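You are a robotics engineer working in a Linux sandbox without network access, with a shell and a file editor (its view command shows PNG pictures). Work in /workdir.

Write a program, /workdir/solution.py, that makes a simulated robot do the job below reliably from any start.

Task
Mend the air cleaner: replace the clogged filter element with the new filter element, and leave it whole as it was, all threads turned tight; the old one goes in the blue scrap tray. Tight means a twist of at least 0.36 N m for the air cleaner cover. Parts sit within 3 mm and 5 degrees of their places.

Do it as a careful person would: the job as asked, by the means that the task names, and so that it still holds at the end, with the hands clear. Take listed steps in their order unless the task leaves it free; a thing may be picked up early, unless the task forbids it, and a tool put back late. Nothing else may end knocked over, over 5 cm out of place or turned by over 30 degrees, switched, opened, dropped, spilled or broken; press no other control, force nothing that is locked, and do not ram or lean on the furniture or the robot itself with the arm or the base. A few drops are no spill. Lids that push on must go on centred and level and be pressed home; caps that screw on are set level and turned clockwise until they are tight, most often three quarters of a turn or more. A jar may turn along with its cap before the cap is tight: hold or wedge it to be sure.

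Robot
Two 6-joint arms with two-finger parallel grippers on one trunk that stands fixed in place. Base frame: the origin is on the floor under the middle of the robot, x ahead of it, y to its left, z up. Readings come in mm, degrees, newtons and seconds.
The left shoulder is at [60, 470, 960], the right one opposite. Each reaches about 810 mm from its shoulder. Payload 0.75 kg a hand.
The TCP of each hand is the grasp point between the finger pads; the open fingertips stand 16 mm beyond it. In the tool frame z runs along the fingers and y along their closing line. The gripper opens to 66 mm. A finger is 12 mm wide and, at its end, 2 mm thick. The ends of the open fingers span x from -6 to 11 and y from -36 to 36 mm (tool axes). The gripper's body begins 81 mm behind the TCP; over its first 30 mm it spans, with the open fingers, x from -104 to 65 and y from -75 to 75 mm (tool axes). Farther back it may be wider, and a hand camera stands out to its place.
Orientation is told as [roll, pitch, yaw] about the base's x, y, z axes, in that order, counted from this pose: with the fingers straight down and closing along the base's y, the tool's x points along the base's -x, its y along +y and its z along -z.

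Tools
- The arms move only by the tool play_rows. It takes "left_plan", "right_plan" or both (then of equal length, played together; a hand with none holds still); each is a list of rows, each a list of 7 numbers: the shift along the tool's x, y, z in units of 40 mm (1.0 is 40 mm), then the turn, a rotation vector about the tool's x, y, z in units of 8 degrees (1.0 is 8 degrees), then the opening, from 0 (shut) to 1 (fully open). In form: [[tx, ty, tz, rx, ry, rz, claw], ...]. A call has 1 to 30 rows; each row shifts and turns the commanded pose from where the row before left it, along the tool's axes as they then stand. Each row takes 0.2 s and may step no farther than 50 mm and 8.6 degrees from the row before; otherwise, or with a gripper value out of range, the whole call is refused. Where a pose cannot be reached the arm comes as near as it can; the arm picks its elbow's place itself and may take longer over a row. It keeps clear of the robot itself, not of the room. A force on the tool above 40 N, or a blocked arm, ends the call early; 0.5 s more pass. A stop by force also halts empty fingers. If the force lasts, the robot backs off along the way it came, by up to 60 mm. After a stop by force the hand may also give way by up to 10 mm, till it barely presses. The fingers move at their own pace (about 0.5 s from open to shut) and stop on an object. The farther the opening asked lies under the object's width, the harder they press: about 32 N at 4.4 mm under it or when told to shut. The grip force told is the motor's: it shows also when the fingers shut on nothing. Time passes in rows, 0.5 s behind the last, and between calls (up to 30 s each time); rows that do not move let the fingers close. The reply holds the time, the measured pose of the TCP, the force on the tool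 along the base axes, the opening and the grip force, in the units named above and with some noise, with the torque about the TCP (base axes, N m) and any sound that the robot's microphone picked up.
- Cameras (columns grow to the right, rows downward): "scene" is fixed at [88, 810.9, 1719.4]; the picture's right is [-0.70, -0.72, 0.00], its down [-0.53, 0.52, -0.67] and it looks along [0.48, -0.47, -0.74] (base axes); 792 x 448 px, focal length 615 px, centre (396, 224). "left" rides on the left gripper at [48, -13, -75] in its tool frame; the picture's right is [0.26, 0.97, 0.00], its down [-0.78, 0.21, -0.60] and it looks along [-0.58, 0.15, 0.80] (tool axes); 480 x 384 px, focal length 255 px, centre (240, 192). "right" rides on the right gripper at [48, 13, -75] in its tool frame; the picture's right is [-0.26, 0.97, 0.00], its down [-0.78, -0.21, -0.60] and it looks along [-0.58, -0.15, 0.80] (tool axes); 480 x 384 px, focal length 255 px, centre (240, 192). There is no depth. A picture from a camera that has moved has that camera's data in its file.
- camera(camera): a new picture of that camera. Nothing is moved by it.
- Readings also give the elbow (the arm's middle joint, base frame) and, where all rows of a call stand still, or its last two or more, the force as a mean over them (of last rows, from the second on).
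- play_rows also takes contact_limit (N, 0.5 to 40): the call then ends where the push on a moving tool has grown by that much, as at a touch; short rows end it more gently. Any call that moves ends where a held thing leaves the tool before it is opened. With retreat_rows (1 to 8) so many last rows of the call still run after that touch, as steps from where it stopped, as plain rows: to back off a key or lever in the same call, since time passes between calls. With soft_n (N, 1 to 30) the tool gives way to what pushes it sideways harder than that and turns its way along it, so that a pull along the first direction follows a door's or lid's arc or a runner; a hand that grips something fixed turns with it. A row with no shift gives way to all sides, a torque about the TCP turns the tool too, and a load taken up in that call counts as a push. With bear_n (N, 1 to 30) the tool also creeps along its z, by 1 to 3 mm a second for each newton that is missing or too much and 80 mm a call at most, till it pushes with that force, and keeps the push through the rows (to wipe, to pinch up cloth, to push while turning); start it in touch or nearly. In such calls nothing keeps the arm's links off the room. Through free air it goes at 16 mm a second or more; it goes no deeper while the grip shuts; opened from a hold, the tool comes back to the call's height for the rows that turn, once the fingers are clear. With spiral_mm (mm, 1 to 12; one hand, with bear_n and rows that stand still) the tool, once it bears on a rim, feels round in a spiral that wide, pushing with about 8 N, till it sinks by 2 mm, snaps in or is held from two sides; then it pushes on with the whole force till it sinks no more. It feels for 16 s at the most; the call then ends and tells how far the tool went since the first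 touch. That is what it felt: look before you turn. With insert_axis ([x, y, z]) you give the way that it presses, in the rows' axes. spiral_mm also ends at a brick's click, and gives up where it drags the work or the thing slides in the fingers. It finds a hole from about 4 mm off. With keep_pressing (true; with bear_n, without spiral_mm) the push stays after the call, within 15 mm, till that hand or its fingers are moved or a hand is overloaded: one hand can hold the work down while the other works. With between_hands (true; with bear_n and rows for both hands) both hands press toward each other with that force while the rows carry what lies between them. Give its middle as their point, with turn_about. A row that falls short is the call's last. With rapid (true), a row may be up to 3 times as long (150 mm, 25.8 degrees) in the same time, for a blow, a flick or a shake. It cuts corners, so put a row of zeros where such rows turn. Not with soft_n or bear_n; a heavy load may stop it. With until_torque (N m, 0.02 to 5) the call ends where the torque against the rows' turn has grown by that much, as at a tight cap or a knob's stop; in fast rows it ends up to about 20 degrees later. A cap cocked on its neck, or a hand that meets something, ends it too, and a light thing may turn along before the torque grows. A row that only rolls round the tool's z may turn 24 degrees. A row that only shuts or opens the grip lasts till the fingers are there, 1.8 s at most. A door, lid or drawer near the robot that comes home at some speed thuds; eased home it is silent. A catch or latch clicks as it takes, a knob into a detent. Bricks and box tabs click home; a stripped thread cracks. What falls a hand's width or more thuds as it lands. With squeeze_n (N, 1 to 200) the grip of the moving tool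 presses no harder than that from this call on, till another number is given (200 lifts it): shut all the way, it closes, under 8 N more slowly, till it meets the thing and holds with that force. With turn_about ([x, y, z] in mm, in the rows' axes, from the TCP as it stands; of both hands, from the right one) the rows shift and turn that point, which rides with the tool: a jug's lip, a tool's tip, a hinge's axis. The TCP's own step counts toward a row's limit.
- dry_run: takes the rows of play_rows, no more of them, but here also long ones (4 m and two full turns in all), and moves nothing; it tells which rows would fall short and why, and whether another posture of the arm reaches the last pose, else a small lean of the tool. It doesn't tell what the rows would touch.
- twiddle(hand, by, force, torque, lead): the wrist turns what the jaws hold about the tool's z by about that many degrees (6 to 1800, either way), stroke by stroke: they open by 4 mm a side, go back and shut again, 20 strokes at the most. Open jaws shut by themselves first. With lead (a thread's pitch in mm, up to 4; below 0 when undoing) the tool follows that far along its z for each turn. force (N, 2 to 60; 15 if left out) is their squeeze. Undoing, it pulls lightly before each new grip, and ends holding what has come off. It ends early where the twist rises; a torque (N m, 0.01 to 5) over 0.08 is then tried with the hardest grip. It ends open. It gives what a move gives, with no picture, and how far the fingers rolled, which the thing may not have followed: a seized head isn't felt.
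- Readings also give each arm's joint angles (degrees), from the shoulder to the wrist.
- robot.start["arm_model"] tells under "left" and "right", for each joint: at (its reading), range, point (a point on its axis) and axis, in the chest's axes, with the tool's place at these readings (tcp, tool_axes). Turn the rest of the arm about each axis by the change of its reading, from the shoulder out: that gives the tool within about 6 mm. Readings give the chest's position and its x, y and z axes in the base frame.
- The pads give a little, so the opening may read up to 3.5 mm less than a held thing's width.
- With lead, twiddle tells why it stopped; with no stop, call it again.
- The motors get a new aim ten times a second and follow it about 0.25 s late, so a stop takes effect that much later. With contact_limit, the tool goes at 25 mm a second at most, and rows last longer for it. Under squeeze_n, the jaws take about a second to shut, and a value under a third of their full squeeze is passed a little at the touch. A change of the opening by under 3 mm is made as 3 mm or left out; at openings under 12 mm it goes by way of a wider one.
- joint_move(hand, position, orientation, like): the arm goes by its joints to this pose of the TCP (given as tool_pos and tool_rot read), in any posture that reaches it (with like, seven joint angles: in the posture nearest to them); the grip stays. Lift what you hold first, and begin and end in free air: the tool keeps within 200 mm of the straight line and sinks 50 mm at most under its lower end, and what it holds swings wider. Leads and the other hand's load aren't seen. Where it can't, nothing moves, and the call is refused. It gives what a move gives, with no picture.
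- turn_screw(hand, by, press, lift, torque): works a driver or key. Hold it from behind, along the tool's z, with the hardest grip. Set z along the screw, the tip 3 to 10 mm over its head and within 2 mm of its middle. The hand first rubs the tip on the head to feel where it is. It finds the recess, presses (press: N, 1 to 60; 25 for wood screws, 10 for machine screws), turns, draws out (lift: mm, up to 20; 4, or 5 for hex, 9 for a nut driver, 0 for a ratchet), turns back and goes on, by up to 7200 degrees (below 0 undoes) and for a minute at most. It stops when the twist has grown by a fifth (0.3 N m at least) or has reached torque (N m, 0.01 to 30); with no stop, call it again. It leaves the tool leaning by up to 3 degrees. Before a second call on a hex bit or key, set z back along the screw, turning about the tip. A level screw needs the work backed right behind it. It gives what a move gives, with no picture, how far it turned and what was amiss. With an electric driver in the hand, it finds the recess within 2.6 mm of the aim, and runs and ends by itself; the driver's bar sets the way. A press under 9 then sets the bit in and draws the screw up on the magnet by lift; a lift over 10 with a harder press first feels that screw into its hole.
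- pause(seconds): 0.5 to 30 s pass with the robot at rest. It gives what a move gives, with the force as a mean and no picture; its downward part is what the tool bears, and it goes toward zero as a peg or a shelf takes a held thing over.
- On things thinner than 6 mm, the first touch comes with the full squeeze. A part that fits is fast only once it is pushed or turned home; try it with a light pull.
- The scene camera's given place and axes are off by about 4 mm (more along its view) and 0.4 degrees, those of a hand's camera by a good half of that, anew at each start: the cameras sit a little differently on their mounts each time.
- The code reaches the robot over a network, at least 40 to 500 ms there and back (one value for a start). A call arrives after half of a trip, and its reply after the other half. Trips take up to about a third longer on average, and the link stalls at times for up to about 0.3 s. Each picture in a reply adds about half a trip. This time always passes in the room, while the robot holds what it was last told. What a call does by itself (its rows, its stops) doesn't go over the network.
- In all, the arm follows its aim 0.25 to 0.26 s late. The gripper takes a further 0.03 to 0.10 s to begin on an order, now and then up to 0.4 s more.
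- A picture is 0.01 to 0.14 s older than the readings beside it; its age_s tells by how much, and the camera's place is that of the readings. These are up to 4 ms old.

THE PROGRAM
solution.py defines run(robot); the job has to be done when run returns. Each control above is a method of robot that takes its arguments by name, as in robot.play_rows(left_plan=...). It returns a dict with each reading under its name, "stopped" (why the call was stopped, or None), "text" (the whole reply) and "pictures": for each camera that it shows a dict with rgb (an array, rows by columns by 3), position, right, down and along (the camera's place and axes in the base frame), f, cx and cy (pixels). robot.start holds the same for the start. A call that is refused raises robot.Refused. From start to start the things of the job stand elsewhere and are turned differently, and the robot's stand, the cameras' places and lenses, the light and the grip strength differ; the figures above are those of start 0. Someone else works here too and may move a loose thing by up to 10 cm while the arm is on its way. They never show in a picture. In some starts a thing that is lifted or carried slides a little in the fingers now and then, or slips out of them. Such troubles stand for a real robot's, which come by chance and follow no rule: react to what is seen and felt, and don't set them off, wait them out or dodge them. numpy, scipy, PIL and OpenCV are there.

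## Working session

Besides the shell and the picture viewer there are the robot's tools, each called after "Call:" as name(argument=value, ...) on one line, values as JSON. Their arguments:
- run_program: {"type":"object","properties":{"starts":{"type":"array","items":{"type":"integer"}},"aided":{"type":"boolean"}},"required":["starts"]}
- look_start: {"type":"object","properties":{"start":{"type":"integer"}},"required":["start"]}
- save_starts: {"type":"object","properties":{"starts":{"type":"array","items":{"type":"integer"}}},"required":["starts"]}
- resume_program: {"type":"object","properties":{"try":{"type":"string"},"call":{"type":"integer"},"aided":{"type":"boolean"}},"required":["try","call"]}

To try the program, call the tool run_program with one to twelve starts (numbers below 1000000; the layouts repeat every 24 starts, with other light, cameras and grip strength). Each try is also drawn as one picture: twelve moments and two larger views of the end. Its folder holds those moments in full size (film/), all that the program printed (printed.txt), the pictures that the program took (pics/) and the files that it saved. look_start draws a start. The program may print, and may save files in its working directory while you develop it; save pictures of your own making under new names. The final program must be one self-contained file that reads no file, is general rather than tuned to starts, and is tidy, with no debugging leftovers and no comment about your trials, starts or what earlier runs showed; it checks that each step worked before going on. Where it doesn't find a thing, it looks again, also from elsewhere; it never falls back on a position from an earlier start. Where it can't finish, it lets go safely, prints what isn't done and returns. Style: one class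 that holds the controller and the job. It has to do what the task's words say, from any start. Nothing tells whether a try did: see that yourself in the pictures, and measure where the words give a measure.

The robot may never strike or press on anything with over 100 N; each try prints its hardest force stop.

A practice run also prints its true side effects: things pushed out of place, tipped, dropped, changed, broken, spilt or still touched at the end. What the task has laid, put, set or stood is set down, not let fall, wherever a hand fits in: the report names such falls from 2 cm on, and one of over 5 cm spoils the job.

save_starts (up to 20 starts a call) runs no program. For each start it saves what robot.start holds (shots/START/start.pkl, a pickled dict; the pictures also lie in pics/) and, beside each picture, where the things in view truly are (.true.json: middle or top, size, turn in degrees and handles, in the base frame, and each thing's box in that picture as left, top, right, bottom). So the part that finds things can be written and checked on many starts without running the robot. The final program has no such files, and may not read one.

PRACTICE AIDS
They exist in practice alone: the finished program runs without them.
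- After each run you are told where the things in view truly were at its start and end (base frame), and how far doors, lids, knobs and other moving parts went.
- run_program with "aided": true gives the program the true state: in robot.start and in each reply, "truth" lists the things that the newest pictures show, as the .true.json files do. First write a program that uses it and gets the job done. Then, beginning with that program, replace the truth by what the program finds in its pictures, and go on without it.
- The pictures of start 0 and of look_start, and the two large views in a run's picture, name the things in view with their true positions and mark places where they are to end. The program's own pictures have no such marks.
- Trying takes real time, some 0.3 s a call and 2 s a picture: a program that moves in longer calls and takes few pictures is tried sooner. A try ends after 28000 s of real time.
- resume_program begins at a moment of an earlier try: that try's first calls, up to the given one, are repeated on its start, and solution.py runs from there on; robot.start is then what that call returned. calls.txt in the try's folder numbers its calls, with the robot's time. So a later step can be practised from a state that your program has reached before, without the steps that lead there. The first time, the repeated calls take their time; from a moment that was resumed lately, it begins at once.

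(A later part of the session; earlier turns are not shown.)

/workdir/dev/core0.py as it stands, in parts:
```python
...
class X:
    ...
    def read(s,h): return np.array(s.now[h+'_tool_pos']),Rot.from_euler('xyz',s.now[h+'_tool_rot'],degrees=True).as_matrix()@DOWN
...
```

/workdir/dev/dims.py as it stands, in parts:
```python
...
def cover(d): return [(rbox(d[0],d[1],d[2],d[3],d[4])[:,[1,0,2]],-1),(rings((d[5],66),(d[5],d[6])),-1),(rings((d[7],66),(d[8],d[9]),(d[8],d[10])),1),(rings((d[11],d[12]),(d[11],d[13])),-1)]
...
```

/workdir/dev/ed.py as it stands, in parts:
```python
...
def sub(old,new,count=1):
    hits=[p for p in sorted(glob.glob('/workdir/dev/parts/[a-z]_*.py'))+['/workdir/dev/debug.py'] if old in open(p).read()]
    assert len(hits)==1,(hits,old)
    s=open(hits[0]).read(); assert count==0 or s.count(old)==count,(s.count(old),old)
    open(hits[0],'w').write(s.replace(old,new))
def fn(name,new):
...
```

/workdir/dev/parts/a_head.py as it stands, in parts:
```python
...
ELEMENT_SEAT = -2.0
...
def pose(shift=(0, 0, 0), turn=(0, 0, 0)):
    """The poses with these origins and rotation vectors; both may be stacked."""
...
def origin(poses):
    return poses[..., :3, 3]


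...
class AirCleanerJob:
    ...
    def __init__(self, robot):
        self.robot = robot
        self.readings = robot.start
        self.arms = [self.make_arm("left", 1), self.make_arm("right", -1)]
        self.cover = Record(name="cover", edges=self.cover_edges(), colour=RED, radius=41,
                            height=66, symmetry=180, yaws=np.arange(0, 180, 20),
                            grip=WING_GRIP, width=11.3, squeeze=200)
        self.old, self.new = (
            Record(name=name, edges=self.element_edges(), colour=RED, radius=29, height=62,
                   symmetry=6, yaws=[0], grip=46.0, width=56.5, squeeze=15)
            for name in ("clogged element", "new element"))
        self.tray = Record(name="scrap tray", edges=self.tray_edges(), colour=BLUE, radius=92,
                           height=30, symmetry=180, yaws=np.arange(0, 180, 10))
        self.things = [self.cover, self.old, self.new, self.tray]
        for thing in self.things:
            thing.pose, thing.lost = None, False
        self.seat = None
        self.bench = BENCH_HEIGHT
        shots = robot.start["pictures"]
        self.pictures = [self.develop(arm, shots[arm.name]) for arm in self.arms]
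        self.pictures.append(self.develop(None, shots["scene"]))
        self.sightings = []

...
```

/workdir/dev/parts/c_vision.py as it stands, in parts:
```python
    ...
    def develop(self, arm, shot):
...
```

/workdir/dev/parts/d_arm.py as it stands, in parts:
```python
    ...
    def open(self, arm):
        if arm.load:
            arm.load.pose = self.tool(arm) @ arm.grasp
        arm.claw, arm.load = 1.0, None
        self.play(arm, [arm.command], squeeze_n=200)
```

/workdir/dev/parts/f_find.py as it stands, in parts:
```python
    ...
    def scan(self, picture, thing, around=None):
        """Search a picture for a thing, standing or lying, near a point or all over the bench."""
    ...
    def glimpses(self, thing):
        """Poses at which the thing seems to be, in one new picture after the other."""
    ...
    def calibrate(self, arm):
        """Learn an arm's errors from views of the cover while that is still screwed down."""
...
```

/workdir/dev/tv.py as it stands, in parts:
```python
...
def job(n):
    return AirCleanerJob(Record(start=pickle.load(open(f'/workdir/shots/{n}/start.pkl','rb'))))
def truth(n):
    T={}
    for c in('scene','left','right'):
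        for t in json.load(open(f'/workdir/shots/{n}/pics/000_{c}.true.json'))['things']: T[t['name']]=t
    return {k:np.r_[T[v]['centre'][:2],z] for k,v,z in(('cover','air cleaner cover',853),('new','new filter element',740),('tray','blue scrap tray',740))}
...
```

```bash
cd /workdir/dev/parts; cat h_job.py; cat ../debug.py; cat ../build.sh; cat ../ed.py
```

```text
    # ------------------------------------------------------------------------------- the job
    # Each step starts from where the things are now, so it can be taken again after a setback.

    def take_stock(self):
        """Find the parts and calibrate both arms."""
        self.seat, self.sightings = None, []
        for thing in (self.cover, self.tray, self.new):
            fit = self.best(self.scan(picture, thing) for picture in self.pictures)
            thing.pose = fit.pose if fit else next(self.glimpses(thing))
            self.seat = origin(self.cover.pose)
        self.near, far = sorted(self.arms, key=lambda arm: norm(arm.shoulder - self.seat))
        self.calibrate(far)
        self.calibrate(self.near)
        self.old.pose = pose(self.seat + ELEMENT_SEAT * Z)

    def take_cover_off(self):
        if self.cover.lost:
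            self.inspect(self.cover)
        if self.on_seat(self.cover.pose):
            self.unscrew(self.near)
            self.lift(self.near)
        else:
            self.pick(self.cover, self.plan_cover)
        self.put_aside(self.near)

    def is_scrapped(self):
        middle = self.old.pose @ along(Z, self.old.height / 2)
        across = np.abs(origin(inv(self.tray.pose) @ middle)[:2])
        return np.all(across < [50, 35]) and middle[2, 3] < self.bench + 44

    def scrap_old_element(self):
        self.inspect(self.tray)
        if self.old.lost or self.is_scrapped():
            self.inspect(self.old)
        if self.is_scrapped():
            return
        plan = self.pick(self.old, self.plan_scrapping)
        self.carry(plan.arm, plan.rest)
        if not self.tray_unmoved(plan.arm):
            raise RuntimeError("the scrap tray is no longer where it was")
        self.set_down(plan.arm, plan.rest)
        if not self.observe(plan.arm, self.old):
            self.inspect(self.old)
        if not self.is_scrapped():
            raise RuntimeError("the clogged element did not come to stand in the tray")

    def is_fitted(self):
        miss = origin(self.new.pose) - self.seat - ELEMENT_SEAT * Z
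        return self.new.pose[2, 2] > 0.99 and norm(miss[:2]) < 4 and abs(miss[2]) < 2.7

    def fit_new_element(self):
        if self.new.lost or self.on_seat(self.new.pose):
            self.inspect(self.new)
        if self.is_fitted():
            return
        plan = self.pick(self.new, self.plan_fitting)
        self.carry(plan.arm, plan.rest)
        self.set_down(plan.arm, plan.rest, 0.7)
        if not self.observe(plan.arm, self.new):
            self.inspect(self.new)
        if not self.is_fitted():
            raise RuntimeError("the new element does not sit flat on its seat")

    def put_cover_on(self):
        arm = self.near
        if self.cover.lost:
            self.inspect(self.cover)
        if self.on_seat(self.cover.pose):
            self.travel(arm, self.backed(arm, self.wing_grip(arm, -60), 45))
            self.grip_wing(arm)
        else:
            self.pick(self.cover, self.plan_cover)
            rest = self.stance(arm, self.seat + WING_GRIP * Z, 0, roll=-90) @ arm.grasp
            self.carry(arm, rest)
            self.lower(arm, along(Z, 5) @ rest, 0.7)
            self.cover.pose, arm.load = self.tool(arm) @ arm.grasp, None
        tight = self.screw_down(arm)
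        self.let_go(arm)
        if not tight:
            self.steps[:0] = [self.take_cover_off, self.fit_new_element]
            raise RuntimeError("the cover does not screw down to its seat")

    def clear_hands(self):
        for arm in self.arms:
            if norm(origin(arm.goal) - origin(self.home(arm))) > 60:
                self.route(arm, self.home(arm))

    def recover(self):
        """Stand aside whatever is held, and draw the open hands back."""
        for arm in self.arms:
            if arm.load:
                self.lift(arm)
                self.put_aside(arm)
            elif arm.claw < 1:
                self.let_go(arm)

    def run(self):
        self.steps = [self.take_stock, self.take_cover_off, self.scrap_old_element,
                      self.fit_new_element, self.put_cover_on, self.scrap_old_element,
                      self.clear_hands]
        setbacks = 0
        while self.steps and setbacks < 10:
            try:
                if setbacks:
                    self.recover()
                self.steps[0]()
                self.steps.pop(0)
            except (RuntimeError, self.robot.Refused) as trouble:
                print(f"Setback: {trouble}.")
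                setbacks += 1
        if not self.steps:
            print("Done: the new element is in, the cover tight, the old element in the tray.")
            return
        for step in (self.recover, self.recover, self.clear_hands):
            with suppress(RuntimeError, self.robot.Refused):
                step()
        names = dict.fromkeys(step.__name__.replace("_", " ") for step in self.steps[:-1])
        print("Not done:", ", ".join(names) or "clear hands")


def run(robot):
    AirCleanerJob(robot).run()


# ---- development logging (not in the final program)
import pickle, traceback, time
np.set_printoptions(precision=1, suppress=True, linewidth=220)
class Debug(AirCleanerJob):
    def __init__(s, robot):
        s.out = open('out.txt', 'w'); s.n = 0; s.ctx = []; s.k = 0
        super().__init__(robot)
    def say(s, *a): print(*a, file=s.out, flush=True)
    def rel(s, p): return p - (s.seat if s.seat is not None else 0)
    def play(s, arm, commands, **o):
        import inspect
        why = '/'.join(f.function for f in inspect.stack(0)[1:7] if f.function not in ('drive', 'guide', 'inner', 'run', 'route', '<module>', 'attempt'))[:36]
        r = super().play(arm, commands, **o); s.n += (len(commands) + 29) // 30
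        R = s.readings; t = s.tool(arm); h = arm.name
        txt = [l for l in R['text'].split('\n') if not l.startswith(('left_', 'right_', 'clock', 'chest', 'stops so far')) and 'joints allow' not in l]
        lag = offset(arm.command, s.reading(arm))
        if norm(lag[:2]) > 18 or abs(lag[2]) > 28 or norm(lag[3:]) > 9 or (r and 'short by' in r and len(commands) > 1):
            s.say('LAG', lag, 'rows', len(commands), 'joints', R[h + '_joint angles'], repr(R['text'][-300:]))
            if not hasattr(s, 'lagged'):
                s.lagged = 1
                for j in s.inverse(arm, np.array(commands)): s.say('    ', j)
        s.say(' ', s.n, h[0], why, 't%.0f' % R['clock'], s.rel(origin(t)), 'err', -offset(arm.goal, t), 'trim', arm.trim[:3], 'j7 %.0f' % s.inverse(arm, t)[5], 'F', R[h + '_wrist_force'], 'Tz', R[h + '_wrist_torque'][2], 'w', s.width(arm), R[h + '_finger_force'], *txt)
        return r
    def photograph(s, arm=None):
        p = super().photograph(arm); s.n += 1; p.n = s.n; return p
    def spot(s, picture, thing, *a, **k):
        f = super().spot(picture, thing, *a, **k)
        n = getattr(picture, 'n', 0)
        if f: s.say('SEE', n, thing.name, s.rel(origin(f.pose)), 'top', s.rel(origin(f.pose @ along(Z, thing.height))), 'tilt', np.degrees(f.pose[:2, 2]), 'yaw %.0f' % np.degrees(np.arctan2(f.pose[1, 0], f.pose[0, 0])), 'm %.2f s %.2f n %d y %.2f' % (f.match, f.shown, f.count, getattr(f, 'yellow', 0)), 'sd', np.sqrt(np.diag(f.spread)))
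        else: s.say('SEE', n, thing.name, 'none')
        s.k += 1
        rec = dict(picture=Record(**{k: v for k, v in vars(picture).items() if k not in ('arm', 'rgb')}), hand=picture.arm and picture.arm.name, eye=s.eye(picture), thing=thing.name, args=a, kw=k, seen=f and f.seen, blind=s.blind_spots(picture, thing), n=n)
        if len(a[0]) < 5000: pickle.dump(rec, open('spot%03d.pkl' % s.k, 'wb'))
        return f
    def note_sighting(s, fit):
        super().note_sighting(fit)
        s.say('CAL', s.seat, fit.picture.arm.name, fit.picture.arm.errors, 'rms %.2f max %.1f' % (np.sqrt(np.mean(s.misfit[24:] ** 2)), np.abs(s.misfit[24:]).max()))
    def plan(s, thing, *a, **k):
        p = super().plan(thing, *a, **k)
        if len(s.things) == 4: s.say('PLAN', thing.name, p.arm.name, 'cost %.1f lean %.0f' % (p.cost, np.degrees(np.arcsin(-p.grasp[0, 2]))), 'from', s.rel(origin(thing.pose)), 'to', s.rel(origin(p.rest)))
        return p
    def check_hold(s, arm):
        g = arm.grasp; f = super().check_hold(arm); s.say('HOLD', bool(f), origin(inv(arm.grasp)), 'change', offset(arm.grasp, g)); return f
    def anchor(s, arm):
        super().anchor(arm); s.n += 1; s.say('ANCHOR', s.n)
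    def tray_unmoved(s, arm):
        r = super().tray_unmoved(arm); s.say('TRAY', r); return r
    def recover(s):
        s.say('STEP', s.steps[0].__name__); return super().recover()
    def lower(s, *a, **k):
        h = super().lower(*a, **k); s.say('TOUCH %.1f' % h); return h


def run(robot):
    job = Debug(robot)
    try:
        job.run()
    except Exception:
        job.say(traceback.format_exc()); print(traceback.format_exc()[-600:])
#!/bin/sh
cd /workdir; cat dev/parts/[a-z]_*.py > solution.py
[ "$1" = final ] || cat dev/debug.py >> solution.py
python -m py_compile solution.py && wc -l solution.py
import glob
def sub(old,new,count=1):
    hits=[p for p in sorted(glob.glob('/workdir/dev/parts/[a-z]_*.py'))+['/workdir/dev/debug.py'] if old in open(p).read()]
    assert len(hits)==1,(hits,old)
    s=open(hits[0]).read(); assert count==0 or s.count(old)==count,(s.count(old),old)
    open(hits[0],'w').write(s.replace(old,new))
def fn(name,new):
    "replace a whole method"
    import re
    hits=[p for p in sorted(glob.glob('/workdir/dev/parts/[a-z]_*.py')) if f'    def {name}(' in open(p).read()]
    assert len(hits)==1,(hits,name)
    s=open(hits[0]).read()
    m=re.search(r'(    @staticmethod\n)?    def %s\(.*?(?=^    def |^    @|^    # ---|^\ndef |\Z)'%name,s,re.S|re.M)
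    open(hits[0],'w').write(s[:m.start()]+(new.strip('\n')+'\n\n' if new else '')+s[m.end():])
```

```bash
cd /workdir; cat dev/td.py; cat dev/rs.py; cat dev/t.py; ls shots | wc -l
```

```text
exec(open('/workdir/dev/tv.py').read())
for n in range(int(sys.argv[1]),int(sys.argv[2])):
    J=job(n); T=truth(n); t=time.time(); out=[]
    for th,k in ((J.cover,'cover'),(J.tray,'tray'),(J.new,'new')):
        fs=[J.scan(p,th) for p in J.pictures]; f=J.best(fs)
        out.append('%s %s %s'%(k,''.join('-' if not x else 'x' if norm(origin(x.pose)-T[k])<45 else '!' for x in fs), f and origin(f.pose)-T[k]))
        if th is J.cover: J.seat=origin(f.pose) if f else T[k]
    print(n,' | '.join(out),'%.1fs'%(time.time()-t),flush=True)
exec(open('/workdir/dev/tv.py').read())
import os
def picfile(run,n):
    calls=[l.split() for l in open(f'/workdir/runs/{run}/calls.txt')]
    cams=[int(c[0]) for c in calls if c[-1]=='camera']
    files=[f for f in sorted(glob.glob(f'/workdir/runs/{run}/pics/*.png'),key=lambda f:int(os.path.basename(f).split('_')[0])) if not os.path.basename(f).startswith('000')]
    return files[cams.index(n)]
def records(run):
    for f in sorted(glob.glob(f'/workdir/runs/{run}/spot*.pkl')):
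        r=pickle.load(open(f,'rb')); r['file']=f
        if r['n']: yield r
JJ=job(1)
def load(run,r):
    "a job and a picture to re-run a sighting"
    J=JJ; p=Record(**vars(r['picture'])); p.arm=None; p.stated=r['eye']; p.blind=r['blind']
    p.rgb=cv2.GaussianBlur(cv2.imread(picfile(run,r['n']))[:,:,::-1].astype(np.float32),(0,0),0.7)+12
    th=[t for t in J.things if t.name==r['thing']][0]
    return J,p,th
def sheet(ims,path,cols=4,k=0.8):
    ims=[cv2.resize(i,(int(480*k),int(384*k)),interpolation=cv2.INTER_AREA) for i in ims]
    ims+=[np.zeros_like(ims[0])]*(-len(ims)%cols)
    cv2.imwrite(path,np.vstack([np.hstack(ims[i:i+cols]) for i in range(0,len(ims),cols)]),[1,88])
exec(open('/workdir/dev/rs.py').read())
ims=[]
for run in sys.argv[1:]:
    seen=set()
    for r in records(run):
        if r['seen'] is not None or r['n'] in seen or r['n']>260 or len(seen)>5: continue
        seen.add(r['n'])
        J,p,th=load(run,r)
        a=r['args']; g=J.search(p,th,a[0],a[1],4.0,3)
        fits=[f for f in (J.fit(p,th,x,4) for x in g) if f]
        f=max(fits,key=lambda f:f.match+f.shown,default=None)
        print(run,r['n'],th.name,len(g),[(round(f.match,2),round(f.shown,2)) for f in fits])
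        im=draw(J,p,[(th,f.seen)] if f else []); cv2.putText(im,f"{run[4:]} {r['n']}",(5,20),0,.7,(0,255,255),2); ims.append(im)
sheet(ims[:16],'/workdir/dev/a.jpg')
40
```

View /workdir/start0/pics/000_scene.png

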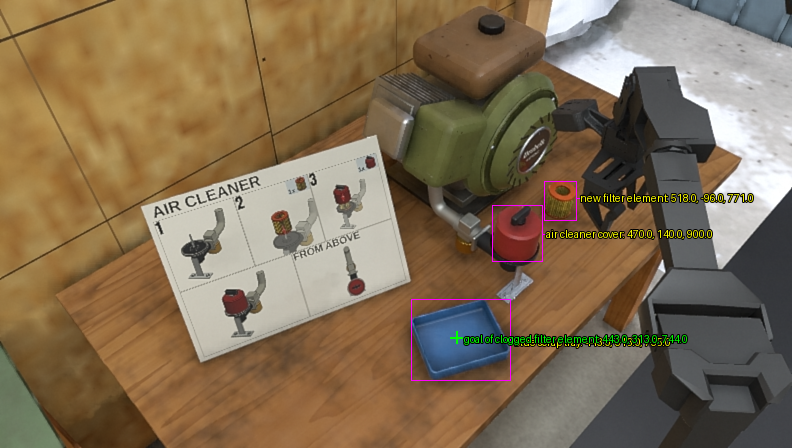

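```bash
cd /workdir; cat > dev/td2.py <<'E'
exec(open('/workdir/dev/tv.py').read())
for n in range(int(sys.argv[1]),int(sys.argv[2])):
    J=job(n); T=truth(n); t=time.time(); out=[]
    for th,k in ((J.cover,'cover'),(J.tray,'tray'),(J.new,'new')):
        f=J.scan(J.pictures[2],th)
        out.append('%s %s'%(k,f and (origin(f.pose)-T[k], round(f.match,2), round(f.shown,2))))
        if th is J.cover: J.seat=origin(f.pose) if f else T[k]
    print(n,' | '.join(out),'%.1fs'%(time.time()-t),flush=True)
E
cat dev/tv.py; (python dev/td2.py 0 20 > /tmp/a.txt &  python dev/td2.py 20 40 > /tmp/b.txt; wait); cat /tmp/a.txt /tmp/b.txt | sed 's/np.float64//g; s/array//g'
```

```text
import sys,pickle,json,time,glob,numpy as np,cv2
src=''.join(open(f).read() for f in sorted(glob.glob('/workdir/dev/parts/[a-z]_*.py')))
exec(compile(src,'all','exec'))
np.set_printoptions(precision=1,suppress=True,linewidth=200)
def job(n):
    return AirCleanerJob(Record(start=pickle.load(open(f'/workdir/shots/{n}/start.pkl','rb'))))
def truth(n):
    T={}
    for c in('scene','left','right'):
        for t in json.load(open(f'/workdir/shots/{n}/pics/000_{c}.true.json'))['things']: T[t['name']]=t
    return {k:np.r_[T[v]['centre'][:2],z] for k,v,z in(('cover','air cleaner cover',853),('new','new filter element',740),('tray','blue scrap tray',740))}
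def draw(J,pic,items,size=None):
    im=np.clip(pic.rgb-12,0,255).astype(np.uint8)[:,:,::-1].copy()
    for th,seen in items:
        e=th.edges[J.on_outline(th.edges,seen[:3,:3],origin(seen)[None])[0]]
        P=apply(seen,e[:,:3]); a,b=e[:,3:6]@seen[:3,:3].T,e[:,6:9]@seen[:3,:3].T
        o=unit(np.cross(P,np.cross(a,b))); o*=np.sign(np.sum(o*(a+b),1))[:,None]; u=J.pixels(pic,P+e[:,9:10]*o)
        for p,bl in zip(u,J.sample(pic.blind,u)): cv2.circle(im,tuple(np.clip(p.round(),-999,999).astype(int)),1 if not bl else 0,(0,255,0) if not bl else (255,0,255),-1)
    return im
0 cover (([-9.6,  4.9,  0. ]), (0.99), (0.82)) | tray (([-9.7,  1. ,  0. ]), (1.0), (1.0)) | new (([-13.5,  10.9,   0. ]), (0.89), (0.89)) 3.8s
1 cover (([-12.3,   3.2,   0. ]), (1.0), (0.59)) | tray (([-8.2, -0.7,  0. ]), (1.0), (1.0)) | new (([-15.5,   7.8,   0. ]), (0.81), (0.81)) 3.7s
2 cover None | tray (([  4.3, -12. ,   0. ]), (1.0), (1.0)) | new (([ 5.4, -9.8,  0. ]), (0.85), (0.85)) 3.7s
3 cover (([ 4.7, 10.8,  0. ]), (1.0), (0.68)) | tray (([2.5, 7.7, 0. ]), (1.0), (1.0)) | new (([ 4. , 13.6,  0. ]), (0.93), (0.93)) 3.8s
4 cover (([-19.1,  -2.9,   0. ]), (1.0), (0.72)) | tray (([-19.6,   0.7,   0. ]), (1.0), (1.0)) | new (([-19.2,  -4.9,   0. ]), (0.88), (0.88)) 3.6s
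5 cover (([-3.3, -4.1,  0. ]), (0.78), (0.65)) | tray None | new (([-5. , -5.4,  0. ]), (0.96), (0.96)) 3.5s
6 cover (([-17.2,   0.6,   0. ]), (0.99), (0.8)) | tray (([-15.9,  -0.2,   0. ]), (1.0), (1.0)) | new (([-20.1,   3. ,   0. ]), (0.89), (0.89)) 4.0s
7 cover (([-12.6,  -4.2,   0. ]), (1.0), (0.67)) | tray (([-11.8,  -3.6,   0. ]), (0.72), (0.72)) | new (([-18.1,  -1.8,   0. ]), (0.81), (0.81)) 3.6s
8 cover (([ 1.7, 10.5,  0. ]), (0.96), (0.65)) | tray (([-0.4,  7.6,  0. ]), (1.0), (1.0)) | new None 7.7s
9 cover (([14.5,  1.2,  0. ]), (1.0), (0.92)) | tray None | new (([14. ,  0.3,  0. ]), (0.93), (0.93)) 3.3s
10 cover (([-3.9, -0.6,  0. ]), (0.97), (0.8)) | tray (([-4.5, -0.5,  0. ]), (1.0), (1.0)) | new (([-3.2,  2.6,  0. ]), (0.79), (0.79)) 3.3s
11 cover (([ 3.3, -1.4,  0. ]), (0.96), (0.65)) | tray (([ 4.5, -0.3,  0. ]), (1.0), (1.0)) | new None 8.1s
12 cover None | tray (([ 4.2, -8.1,  0. ]), (1.0), (1.0)) | new (([ 2.8, -4.1,  0. ]), (0.84), (0.84)) 3.6s
13 cover (([7.4, 8. , 0. ]), (1.0), (0.69)) | tray (([ 9.9, 10.1,  0. ]), (1.0), (1.0)) | new (([7.8, 8.9, 0. ]), (0.96), (0.96)) 3.4s
14 cover (([ 5.2, -5.8,  0. ]), (1.0), (0.83)) | tray (([ 6.3, -5.3,  0. ]), (1.0), (1.0)) | new (([ 4.6, -5.4,  0. ]), (0.93), (0.93)) 3.5s
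15 cover (([-4.3, -2.2,  0. ]), (0.91), (0.71)) | tray (([-3.3, -2.2,  0. ]), (1.0), (1.0)) | new (([-6.1,  0.1,  0. ]), (0.96), (0.96)) 3.1s
16 cover (([-1.4,  8.2,  0. ]), (0.97), (0.72)) | tray None | new (([0.4, 5.5, 0. ]), (0.96), (0.96)) 3.2s
17 cover (([4.4, 8.1, 0. ]), (1.0), (0.84)) | tray (([5.1, 6.2, 0. ]), (1.0), (1.0)) | new None 8.1s
18 cover (([4.4, 3.8, 0. ]), (0.94), (0.54)) | tray (([6.3, 6.3, 0. ]), (1.0), (1.0)) | new (([4.4, 5. , 0. ]), (0.7), (0.7)) 2.9s
19 cover (([ 1.5, 11.6,  0. ]), (0.89), (0.76)) | tray (([-0.2, 17.2,  0. ]), (0.69), (0.69)) | new (([1.6, 9.1, 0. ]), (0.91), (0.91)) 2.0s
20 cover (([6.1, 8.2, 0. ]), (1.0), (0.7)) | tray (([4.5, 7.7, 0. ]), (1.0), (1.0)) | new (([ 4.2, 11. ,  0. ]), (0.65), (0.65)) 3.8s
21 cover (([2.9, 6.1, 0. ]), (0.97), (0.68)) | tray (([3.1, 3.3, 0. ]), (1.0), (1.0)) | new (([ 2.5, 10.4,  0. ]), (0.84), (0.84)) 3.9s
22 cover (([5.3, 6.1, 0. ]), (0.92), (0.92)) | tray None | new (([ 0.1, 10.7,  0. ]), (0.67), (0.67)) 3.8s
23 cover (([-5.2,  4.1,  0. ]), (1.0), (0.77)) | tray (([-2.4,  7. ,  0. ]), (1.0), (1.0)) | new (([-7.2,  4.4,  0. ]), (0.97), (0.97)) 3.7s
24 cover (([ 4.9, -4.6,  0. ]), (1.0), (0.67)) | tray (([ 5.1, -7.3,  0. ]), (1.0), (1.0)) | new (([ 6.8, -4.6,  0. ]), (0.7), (0.7)) 3.6s
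25 cover (([-8.3,  0.9,  0. ]), (0.94), (0.61)) | tray (([-6.6, -5.3,  0. ]), (1.0), (1.0)) | new (([-9.6,  6.9,  0. ]), (0.94), (0.94)) 4.0s
26 cover (([-0. ,  3.4,  0. ]), (0.97), (0.89)) | tray (([-1.2,  3. ,  0. ]), (1.0), (1.0)) | new (([-2.1,  5. ,  0. ]), (0.7), (0.7)) 3.8s
27 cover (([  5.2, -13.9,   0. ]), (0.95), (0.65)) | tray (([  3.9, -11.5,   0. ]), (1.0), (1.0)) | new (([ 4.5, -7.4,  0. ]), (0.84), (0.84)) 3.5s
28 cover (([ 4.5, -6.9,  0. ]), (1.0), (0.85)) | tray (([ 5., -4.,  0.]), (1.0), (1.0)) | new (([ 4.2, -7.1,  0. ]), (0.9), (0.9)) 3.5s
29 cover (([-1.8,  1.3,  0. ]), (0.76), (0.69)) | tray None | new (([-3.2, -1.7,  0. ]), (0.75), (0.75)) 3.4s
30 cover (([ 0.4, -4.8,  0. ]), (0.95), (0.73)) | tray (([-1.9,  0.1,  0. ]), (1.0), (1.0)) | new None 8.1s
31 cover (([ 1.4, -3. ,  0. ]), (0.69), (0.59)) | tray (([ 2.8, -3.5,  0. ]), (0.67), (0.67)) | new (([-0.7, -2.3,  0. ]), (0.84), (0.84)) 3.4s
32 cover (([8.6, 1.7, 0. ]), (1.0), (0.84)) | tray (([9.2, 1.4, 0. ]), (1.0), (1.0)) | new (([10.7,  1.2,  0. ]), (0.65), (0.65)) 3.1s
33 cover (([ 4.3, -8.5,  0. ]), (1.0), (0.83)) | tray (([ 8. , -7.1,  0. ]), (0.72), (0.72)) | new (([ 0.2, -7.9,  0. ]), (0.8), (0.8)) 3.2s
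34 cover (([-3.6,  6. ,  0. ]), (0.98), (0.74)) | tray (([-5. ,  4.2,  0. ]), (1.0), (1.0)) | new (([-3.9,  9.4,  0. ]), (0.76), (0.76)) 3.4s
35 cover (([ 10. , -16.1,   0. ]), (1.0), (0.68)) | tray (([ 10.1, -17.4,   0. ]), (1.0), (1.0)) | new None 8.0s
36 cover (([ 7.3, -5.7,  0. ]), (0.97), (0.68)) | tray (([ 8.2, -7.1,  0. ]), (1.0), (1.0)) | new (([ 7.8, -0.8,  0. ]), (0.94), (0.94)) 3.2s
37 cover (([3. , 4.4, 0. ]), (1.0), (0.77)) | tray (([4.5, 5.6, 0. ]), (1.0), (1.0)) | new (([2.4, 4.1, 0. ]), (0.93), (0.93)) 3.7s
38 cover (([-4.5, -8.3,  0. ]), (0.98), (0.73)) | tray (([-3.9, -5.3,  0. ]), (1.0), (1.0)) | new (([-9.4, -6.8,  0. ]), (0.8), (0.8)) 3.2s
39 cover (([ -3.4, -14.2,   0. ]), (0.98), (0.74)) | tray (([ -5.3, -15.1,   0. ]), (1.0), (1.0)) | new (([ -4.8, -14.1,   0. ]), (0.84), (0.84)) 3.2s
```

```bash
cd /workdir/dev; python - <<'E'
from ed import *
sub('''        self.pictures = [self.develop(arm, shots[arm.name]) for arm in self.arms]
        self.pictures.append(self.develop(None, shots["scene"]))
''','''        self.pictures = [self.develop(None, shots["scene"])]
        self.pictures += [self.develop(arm, shots[arm.name]) for arm in self.arms]
''')
fn('take_stock','''
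    def take_stock(self):
        """Find the parts and calibrate both arms."""
        self.seat, self.sightings = None, []
        self.locate(self.cover)
        self.seat = origin(self.cover.pose)
        self.near, far = sorted(self.arms, key=lambda arm: norm(arm.shoulder - self.seat))
        self.calibrate(far)
        self.calibrate(self.near)
        self.old.pose = pose(self.seat + ELEMENT_SEAT * Z)
        self.locate(self.tray)
        self.locate(self.new)
''')
sub('''    @staticmethod
    def levelled(''','''    def locate(self, thing):
        """Note roughly where a thing is, from the pictures so far or else from new ones."""
        fit = next(filter(None, (self.scan(picture, thing) for picture in self.pictures)), None)
        thing.pose = fit.pose if fit else next(self.glimpses(thing))

    @staticmethod
    def levelled(''')
E
sed -i 's/J.pictures\[2\]/J.pictures[0]/' td2.py; ./build.sh
```

```text
1303 solution.py
```

Call:
run_program(starts=[2,19,22,12])

```text
start 2: the program ran to its end; ended at 256 s after 176 calls; force stops 0; side effects: none; picture: runs/015_start2/film.png
truly, at the start (base frame, mm): new filter element middle [511.0, -83.0, 771.0], turned 1.0 degrees; air cleaner cover middle [370.0, -160.0, 900.0], turned -90.0 degrees; intake scrap top [343.0, 94.0, 744.0], turned -71.0 degrees; blue scrap tray middle [343.0, 94.0, 755.0], turned -71.0 degrees
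truly, at the end (base frame, mm): new filter element middle [511.0, -83.0, 771.0], turned 1.0 degrees; air cleaner cover middle [351.0, -343.0, 784.0], turned -90.0 degrees; clogged filter element middle [339.0, 96.0, 775.0], turned -79.0 degrees; intake scrap top [343.0, 95.0, 744.0], turned -71.0 degrees
Setback: no hand can get at the new element.
Setback: no hand can get at the new element.
Setback: no hand can get at the new element.
Setback: no hand can get at the new element.
Setback: no hand can get at the new element.
Setback: no hand can get at the new element.
Setback: no hand can get at the new element.
Setback: no hand can get at the new element.
Setback: no hand can get at the new element.
Setback: no hand can get at the new element.
Not done: fit new element, put cover on, scrap old element

start 19: the program ran to its end; ended at 261 s after 160 calls; force stops 0; side effects: intake clogged is still touched; picture: runs/015_start19/film.png
truly, at the start (base frame, mm): new filter element middle [331.0, -226.0, 771.0], turned -150.0 degrees; air cleaner cover middle [420.0, -60.0, 900.0], turned -90.0 degrees; intake scrap top [389.0, 145.0, 744.0], turned -103.0 degrees; blue scrap tray middle [389.0, 145.0, 755.0], turned -103.0 degrees
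truly, at the end (base frame, mm): new filter element middle [331.0, -226.0, 771.0], turned -150.0 degrees; air cleaner cover middle [349.0, -400.0, 784.0], turned -160.0 degrees; clogged filter element middle [272.0, -536.0, 1085.0], turned -159.0 degrees; intake scrap top [389.0, 145.0, 744.0], turned -103.0 degrees
Setback: the scrap tray is no longer where it was.
Setback: the right arm was stopped: right hand out of reach, approached as far as the arm can: row 6 (row 6: joint 5 at its end (1 is at the shoulder); short by 21.0 mm and 6.0 degrees).
Setback: the right arm was stopped: right hand out of reach, approached as far as the arm can: row 1 (row 1: joint 5 at its end (1 is at the shoulder); short by 6.0 mm and 0.0 degrees).
Setback: the right arm was stopped: right hand out of reach, approached as far as the arm can: row 1 (row 1: joint 5 at its end (1 is at the shoulder); short by 5.0 mm and 0.0 degrees).
Setback: the right arm was stopped: right hand out of reach, approached as far as the arm can: row 1 (row 1: joint 5 at its end (1 is at the shoulder); short by 4.0 mm and 0.0 degrees).
Setback: the right arm was stopped: right hand out of reach, approached as far as the arm can: row 1 (row 1: joint 5 at its end (1 is at the shoulder); short by 5.0 mm and 0.0 degrees).
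Setback: the right arm was stopped: right hand out of reach, approached as far as the arm can: row 1 (row 1: joint 5 at its end (1 is at the shoulder); short by 6.0 mm and 0.0 degrees).
Setback: the right arm was stopped: right hand out of reach, approached as far as the arm can: row 1 (row 1: joint 5 at its end (1 is at the shoulder); short by 5.0 mm and 0.0 degrees).
Setback: the right arm was stopped: right hand out of reach, approached as far as the arm can: row 1 (row 1: joint 5 at its end (1 is at the shoulder); short by 6.0 mm and 0.0 degrees).
Setback: the right arm was stopped: right hand out of reach, approached as far as the arm can: row 1 (row 1: joint 5 at its end (1 is at the shoulder); short by 5.0 mm and 0.0 degrees).
Not done: scrap old element, fit new element, put cover on

start 22: the program ran to its end; ended at 274 s after 169 calls; force stops 0; side effects: none; picture: runs/015_start22/film.png
truly, at the start (base frame, mm): new filter element middle [430.0, -350.0, 771.0], turned 179.0 degrees; air cleaner cover middle [370.0, -60.0, 900.0], turned -90.0 degrees; intake scrap top [365.0, 191.0, 744.0], turned -104.0 degrees; blue scrap tray middle [365.0, 191.0, 755.0], turned -104.0 degrees
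truly, at the end (base frame, mm): new filter element middle [430.0, -350.0, 771.0], turned 179.0 degrees; air cleaner cover middle [332.0, -238.0, 784.0], turned -100.0 degrees; clogged filter element middle [368.0, 189.0, 775.0], turned 65.0 degrees; intake scrap top [365.0, 191.0, 744.0], turned -104.0 degrees
Setback: no hand can get at the new element.
Setback: no hand can get at the new element.
Setback: no hand can get at the new element.
Setback: no hand can get at the new element.
Setback: no hand can get at the new element.
Setback: no hand can get at the new element.
Setback: no hand can get at the new element.
Setback: no hand can get at the new element.
Setback: no hand can get at the new element.
Setback: no hand can get at the new element.
Not done: fit new element, put cover on, scrap old element

start 12: the program ran to its end; ended at 585 s after 450 calls; force stops 1, the hardest at 40 N; side effects: none; picture: runs/015_start12/film.png
truly, at the start (base frame, mm): new filter element middle [320.0, -164.0, 771.0], turned -167.0 degrees; air cleaner cover middle [370.0, 40.0, 900.0], turned -90.0 degrees; intake scrap top [457.0, 166.0, 744.0], turned -115.0 degrees; blue scrap tray middle [457.0, 166.0, 755.0], turned -115.0 degrees
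truly, at the end (base frame, mm): air cleaner cover middle [370.0, 40.0, 900.0], turned 32.0 degrees; clogged filter element middle [461.0, 166.0, 775.0], turned -117.0 degrees; intake scrap top [457.0, 166.0, 744.0], turned -115.0 degrees
Setback: the left arm was stopped: stopped in row 2 (left hand): the force on the tool passed its limit at 40 N (the readings are from after the stop); the commanded pose is now the measured one.
Done: the new element is in, the cover tight, the old element in the tray.
```

```bash
cd /workdir/runs; for r in 015_start2 015_start22; do echo == $r; grep -E "^(PLAN|STEP|TRAY|LAG|ANCHOR|TOUCH|HOLD|CAL)" $r/out.txt | head -60 | cut -c1-200; grep -E "^SEE.*new" $r/out.txt | head | cut -c1-200; done
```

```text
== 015_start2
CAL [ 358.2 -168.6  845. ] left [ 0.  -0.1  0.1 -2.7  1.3 -1.1  0.  -0.  -0.   0.  -0.  -0. ] rms 0.11 max 0.2
CAL [ 357.3 -167.1  846.4] left [ 0.   0.1  0.1 -2.7  1.7 -1.2 -0.1 -0.1 -0.   0.  -0.  -0. ] rms 0.14 max 0.2
CAL [ 356.  -168.4  845.4] left [ 0.   0.   0.2 -2.8  1.2 -0.7 -0.3 -0.6 -0.5  0.2 -0.1 -0.1] rms 0.23 max 0.6
CAL [ 356.8 -167.8  846. ] left [-0.   0.   0.1 -2.8  1.3 -0.8  0.3 -0.6 -0.6  0.1 -0.  -0. ] rms 0.31 max 0.7
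CAL [ 356.9 -167.8  847.5] left [-0.   0.1  0.1 -2.8  1.4 -0.8  0.4 -0.5 -0.5  0.2 -0.1 -0.1] rms 0.31 max 0.8
CAL [ 356.8 -167.8  847.1] left [ 0.   0.1  0.1 -2.8  1.3 -0.8  0.5 -0.5 -0.5  0.2 -0.1 -0.1] rms 0.30 max 0.8
CAL [ 366.  -163.7  846.9] right [ 0.8 -0.1  0.1 -1.8  1.2 -1.2  0.1 -0.1 -0.1 -0.  -0.  -0. ] rms 0.28 max 0.8
CAL [ 370.4 -161.1  847.7] right [ 0.1 -0.4  0.3 -0.9 -0.3 -2.1 -0.5 -0.1 -0.5 -0.  -0.1 -0.1] rms 0.49 max 1.4
CAL [ 368.3 -162.1  848.3] right [ 0.3 -0.1  0.3 -0.8 -0.  -2.1 -1.4 -0.5 -0.6  0.1 -0.2 -0.2] rms 0.48 max 1.5
CAL [ 371.  -160.5  849.2] right [ 0.3 -0.5 -0.2 -0.8  0.1 -2.1 -1.9 -0.1  0.2 -0.1 -0.1 -0.1] rms 0.58 max 1.9
CAL [ 370.6 -160.4  850.3] right [ 0.3 -0.4 -0.1 -0.8  0.  -2.  -1.7  0.7 -0.1 -0.1 -0.2 -0.1] rms 0.60 max 2.3
CAL [ 370.8 -160.4  849.8] right [ 0.3 -0.5 -0.1 -0.8  0.1 -2.  -1.4  0.7 -0.2 -0.1 -0.3 -0.2] rms 0.63 max 2.0
HOLD True [ 0.8  1.7 88.8] change [-3.2  1.9 -2.7 -2.3 -2.5  3.7]
HOLD True [ 1.4  1.3 88.9] change [-1.2 -0.9  0.   0.9 -1.2 -0.2]
TOUCH 0.7
PLAN clogged element right cost 21.7 lean 30 from [ 0.  0. -2.] to [ -30.2  255.7 -109. ]
TRAY True
HOLD True [ 3.1  0.2 45. ] change [-0.6 -0.6 -0.7  0.4 -4.2 -0.3]
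HOLD True [ 2.9  0.4 45.2] change [ 0.  -0.2  0.2  0.   0.2 -0. ]
TOUCH -0.7
PLAN new element right cost 237.4 lean -45 from [ 147.2   64.5 -113. ] to [ 0.  0. -2.]
PLAN new element right cost 285.7 lean 38 from [ 147.2   64.5 -113. ] to [ -90.   100.4 -113. ]
PLAN new element right cost 11.3 lean 0 from [ -90.   100.4 -113. ] to [ 0.  0. -2.]
PLAN new element right cost 253.9 lean -38 from [ 147.2   64.5 -113. ] to [  80.   140.4 -113. ]
PLAN new element right cost 12.8 lean 22 from [  80.   140.4 -113. ] to [ 0.  0. -2.]
PLAN new element right cost 252.4 lean -38 from [ 147.2   64.5 -113. ] to [  12.   120.4 -113. ]
PLAN new element right cost 13.5 lean -8 from [  12.   120.4 -113. ] to [ 0.  0. -2.]
PLAN new element right cost 255.4 lean -38 from [ 147.2   64.5 -113. ] to [ -90.    40.4 -113. ]
PLAN new element right cost 27.2 lean 15 from [ -90.    40.4 -113. ] to [ 0.  0. -2.]
PLAN new element left cost 1000.4 lean 0 from [ 147.2   64.5 -113. ] to [ -56.   440.4 -113. ]
PLAN new element left cost 14.2 lean -45 from [ -56.   440.4 -113. ] to [ 0.  0. -2.]
PLAN new element left cost 1000.4 lean 0 from [ 147.2   64.5 -113. ] to [  12.   440.4 -113. ]
PLAN new element left cost 15.6 lean -45 from [  12.   440.4 -113. ] to [ 0.  0. -2.]
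PLAN new element left cost 1001.4 lean 0 from [ 147.2   64.5 -113. ] to [  80.   420.4 -113. ]
PLAN new element left cost 16.4 lean -45 from [  80.   420.4 -113. ] to [ 0.  0. -2.]
PLAN new element left cost 1000.4 lean 0 from [ 147.2   64.5 -113. ] to [ -56.   500.4 -113. ]
PLAN new element left cost 12.6 lean -45 from [ -56.   500.4 -113. ] to [ 0.  0. -2.]
STEP fit_new_element
PLAN new element right cost 237.4 lean -45 from [ 147.2   64.5 -113. ] to [ 0.  0. -2.]
PLAN new element right cost 285.7 lean 38 from [ 147.2   64.5 -113. ] to [ -90.   100.4 -113. ]
PLAN new element right cost 11.3 lean 0 from [ -90.   100.4 -113. ] to [ 0.  0. -2.]
PLAN new element right cost 253.9 lean -38 from [ 147.2   64.5 -113. ] to [  80.   140.4 -113. ]
PLAN new element right cost 12.8 lean 22 from [  80.   140.4 -113. ] to [ 0.  0. -2.]
PLAN new element right cost 252.4 lean -38 from [ 147.2   64.5 -113. ] to [  12.   120.4 -113. ]
PLAN new element right cost 13.5 lean -8 from [  12.   120.4 -113. ] to [ 0.  0. -2.]
PLAN new element right cost 255.4 lean -38 from [ 147.2   64.5 -113. ] to [ -90.    40.4 -113. ]
PLAN new element right cost 27.2 lean 15 from [ -90.    40.4 -113. ] to [ 0.  0. -2.]
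PLAN new element left cost 1000.4 lean 0 from [ 147.2   64.5 -113. ] to [ -56.   440.4 -113. ]
PLAN new element left cost 14.2 lean -45 from [ -56.   440.4 -113. ] to [ 0.  0. -2.]
PLAN new element left cost 1000.4 lean 0 from [ 147.2   64.5 -113. ] to [  12.   440.4 -113. ]
PLAN new element left cost 15.6 lean -45 from [  12.   440.4 -113. ] to [ 0.  0. -2.]
PLAN new element left cost 1001.4 lean 0 from [ 147.2   64.5 -113. ] to [  80.   420.4 -113. ]
PLAN new element left cost 16.4 lean -45 from [  80.   420.4 -113. ] to [ 0.  0. -2.]
PLAN new element left cost 1000.4 lean 0 from [ 147.2   64.5 -113. ] to [ -56.   500.4 -113. ]
PLAN new element left cost 12.6 lean -45 from [ -56.   500.4 -113. ] to [ 0.  0. -2.]
STEP fit_new_element
PLAN new element right cost 237.4 lean -45 from [ 147.2   64.5 -113. ] to [ 0.  0. -2.]
PLAN new element right cost 285.7 lean 38 from [ 147.2   64.5 -113. ] to [ -90.   100.4 -113. ]
PLAN new element right cost 11.3 lean 0 from [ -90.   100.4 -113. ] to [ 0.  0. -2.]
PLAN new element right cost 253.9 lean -38 from [ 147.2   64.5 -113. ] to [  80.   140.4 -113. ]
SEE 0 new element [140.4  77.8 -98.8] top [141.   77.2 -36.8] tilt [ 0.6 -0.6] yaw 0 m 0.85 s 0.85 n 104 y 0.73 sd [ 1.5  0.9 15.   1.  11.6  9.5]
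== 015_start22
CAL [378.3 -53.2 854.3] left [-0.  -0.   0.   2.1  0.4  0.7 -0.   0.   0.  -0.   0.   0. ] rms 0.08 max 0.1
CAL [377.4 -53.1 852.8] left [-0.  -0.2  0.1  2.   0.2  0.9 -0.1 -0.5 -0.5  0.1  0.   0. ] rms 0.22 max 0.4
CAL [376.5 -55.3 851.4] left [ 0.  -0.3  0.2  1.9 -0.2  1.6 -0.8 -0.5 -0.7  0.2 -0.   0. ] rms 0.35 max 1.0
CAL [375.6 -55.7 851.7] left [-0.  -0.1  0.3  1.9 -0.3  1.6 -1.4 -0.8 -0.4  0.3 -0.   0.1] rms 0.32 max 1.2
CAL [375.6 -55.7 852.4] left [-0.  -0.1  0.3  1.8 -0.2  1.6 -1.4 -0.9 -0.3  0.3 -0.   0.1] rms 0.33 max 1.1
CAL [375.5 -55.5 852.2] left [-0.  -0.1  0.3  1.8 -0.2  1.7 -1.5 -0.8 -0.5  0.3 -0.   0.1] rms 0.36 max 1.0
CAL [363.7 -62.6 851.9] right [ 0.6 -0.4  0.1 -3.7  2.1 -1.2  0.1  0.1  0.2  0.  -0.  -0. ] rms 0.35 max 1.0
CAL [362.9 -62.9 852.7] right [ 0.3 -0.3  0.1 -3.2  2.2 -2.8 -0.   0.1  0.2 -0.1 -0.  -0.1] rms 0.38 max 1.1
CAL [360.7 -64.4 851.6] right [ 0.7 -0.3  0.4 -3.5  2.4 -1.6 -0.6  0.7  0.2 -0.2 -0.1 -0.1] rms 0.41 max 1.1
CAL [360.3 -64.7 851.5] right [ 0.9 -0.3  0.4 -3.7  2.4 -1.8 -1.8  0.5 -0.  -0.2  0.   0. ] rms 0.44 max 1.4
CAL [361.3 -64.2 851.4] right [ 0.8 -0.3  0.2 -3.7  2.5 -1.9 -1.6  0.5  0.2 -0.1  0.   0. ] rms 0.63 max 2.8
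CAL [361.1 -64.3 851. ] right [ 0.9 -0.4  0.3 -3.8  2.5 -1.8 -1.3  0.7  0.1 -0.1 -0.  -0. ] rms 0.72 max 2.6
HOLD True [ 1.3 -0.6 97.7] change [-5.  -0.9  6.   0.9 -3.7  0.1]
HOLD True [ 1.6  3.3 94.4] change [-1.5  5.2 -3.3 -6.  -1.2  8.8]
TOUCH 5.1
PLAN clogged element left cost 21.4 lean 45 from [ 0.  0. -2.] to [  -0.4  251.9 -109. ]
TRAY True
HOLD False [-0.  0. 46.] change [0. 0. 0. 0. 0. 0.]
HOLD False [-0.  0. 46.] change [0. 0. 0. 0. 0. 0.]
TOUCH 1.6
PLAN new element right cost 245.6 lean -22 from [  69.9 -275.6 -113. ] to [ 0.  0. -2.]
PLAN new element right cost 450.0 lean -15 from [  69.9 -275.6 -113. ] to [ -90.    84.3 -113. ]
PLAN new element left cost 15.0 lean 30 from [ -90.    84.3 -113. ] to [ 0.  0. -2.]
PLAN new element right cost 458.5 lean -15 from [  69.9 -275.6 -113. ] to [ -90.   144.3 -113. ]
PLAN new element right cost 12.5 lean 0 from [ -90.   144.3 -113. ] to [ 0.  0. -2.]
PLAN new element right cost 702.3 lean 53 from [  69.9 -275.6 -113. ] to [  80.   124.3 -113. ]
PLAN new element left cost 11.5 lean 30 from [  80.   124.3 -113. ] to [ 0.  0. -2.]
PLAN new element right cost 468.9 lean -15 from [  69.9 -275.6 -113. ] to [ -90.     4.3 -113. ]
PLAN new element right cost 38.2 lean 15 from [ -90.     4.3 -113. ] to [ 0.  0. -2.]
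PLAN new element right cost 463.8 lean -15 from [  69.9 -275.6 -113. ] to [ -90.   -55.7 -113. ]
PLAN new element right cost 26.0 lean 15 from [ -90.   -55.7 -113. ] to [ 0.  0. -2.]
PLAN new element right cost 262.2 lean -22 from [  69.9 -275.6 -113. ] to [ -22.   124.3 -113. ]
PLAN new element left cost 13.6 lean 22 from [ -22.   124.3 -113. ] to [ 0.  0. -2.]
PLAN new element right cost 251.2 lean -15 from [  69.9 -275.6 -113. ] to [ -39.  -335.7 -113. ]
PLAN new element right cost 8.6 lean 0 from [ -39.  -335.7 -113. ] to [ 0.  0. -2.]
PLAN new element left cost 1000.4 lean 0 from [  69.9 -275.6 -113. ] to [ -56.   444.3 -113. ]
PLAN new element left cost 12.1 lean 22 from [ -56.   444.3 -113. ] to [ 0.  0. -2.]
STEP fit_new_element
PLAN new element right cost 245.6 lean -22 from [  69.9 -275.6 -113. ] to [ 0.  0. -2.]
PLAN new element right cost 450.0 lean -15 from [  69.9 -275.6 -113. ] to [ -90.    84.3 -113. ]
PLAN new element left cost 15.0 lean 30 from [ -90.    84.3 -113. ] to [ 0.  0. -2.]
PLAN new element right cost 458.5 lean -15 from [  69.9 -275.6 -113. ] to [ -90.   144.3 -113. ]
PLAN new element right cost 12.5 lean 0 from [ -90.   144.3 -113. ] to [ 0.  0. -2.]
PLAN new element right cost 702.3 lean 53 from [  69.9 -275.6 -113. ] to [  80.   124.3 -113. ]
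PLAN new element left cost 11.5 lean 30 from [  80.   124.3 -113. ] to [ 0.  0. -2.]
PLAN new element right cost 468.9 lean -15 from [  69.9 -275.6 -113. ] to [ -90.     4.3 -113. ]
PLAN new element right cost 38.2 lean 15 from [ -90.     4.3 -113. ] to [ 0.  0. -2.]
PLAN new element right cost 463.8 lean -15 from [  69.9 -275.6 -113. ] to [ -90.   -55.7 -113. ]
PLAN new element right cost 26.0 lean 15 from [ -90.   -55.7 -113. ] to [ 0.  0. -2.]
PLAN new element right cost 262.2 lean -22 from [  69.9 -275.6 -113. ] to [ -22.   124.3 -113. ]
PLAN new element left cost 13.6 lean 22 from [ -22.   124.3 -113. ] to [ 0.  0. -2.]
PLAN new element right cost 251.2 lean -15 from [  69.9 -275.6 -113. ] to [ -39.  -335.7 -113. ]
PLAN new element right cost 8.6 lean 0 from [ -39.  -335.7 -113. ] to [ 0.  0. -2.]
PLAN new element left cost 1000.4 lean 0 from [  69.9 -275.6 -113. ] to [ -56.   444.3 -113. ]
PLAN new element left cost 12.1 lean 22 from [ -56.   444.3 -113. ] to [ 0.  0. -2.]
STEP fit_new_element
PLAN new element right cost 245.6 lean -22 from [  69.9 -275.6 -113. ] to [ 0.  0. -2.]
PLAN new element right cost 450.0 lean -15 from [  69.9 -275.6 -113. ] to [ -90.    84.3 -113. ]
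PLAN new element left cost 15.0 lean 30 from [ -90.    84.3 -113. ] to [ 0.  0. -2.]
PLAN new element right cost 458.5 lean -15 from [  69.9 -275.6 -113. ] to [ -90.   144.3 -113. ]
SEE 0 new element [  69.1 -274.9 -111. ] top [  71.5 -276.8  -49.1] tilt [ 2.2 -1.7] yaw -0 m 0.67 s 0.67 n 82 y 0.56 sd [ 3.9  1.5 17.6  1.2  5.9 13.6]
```

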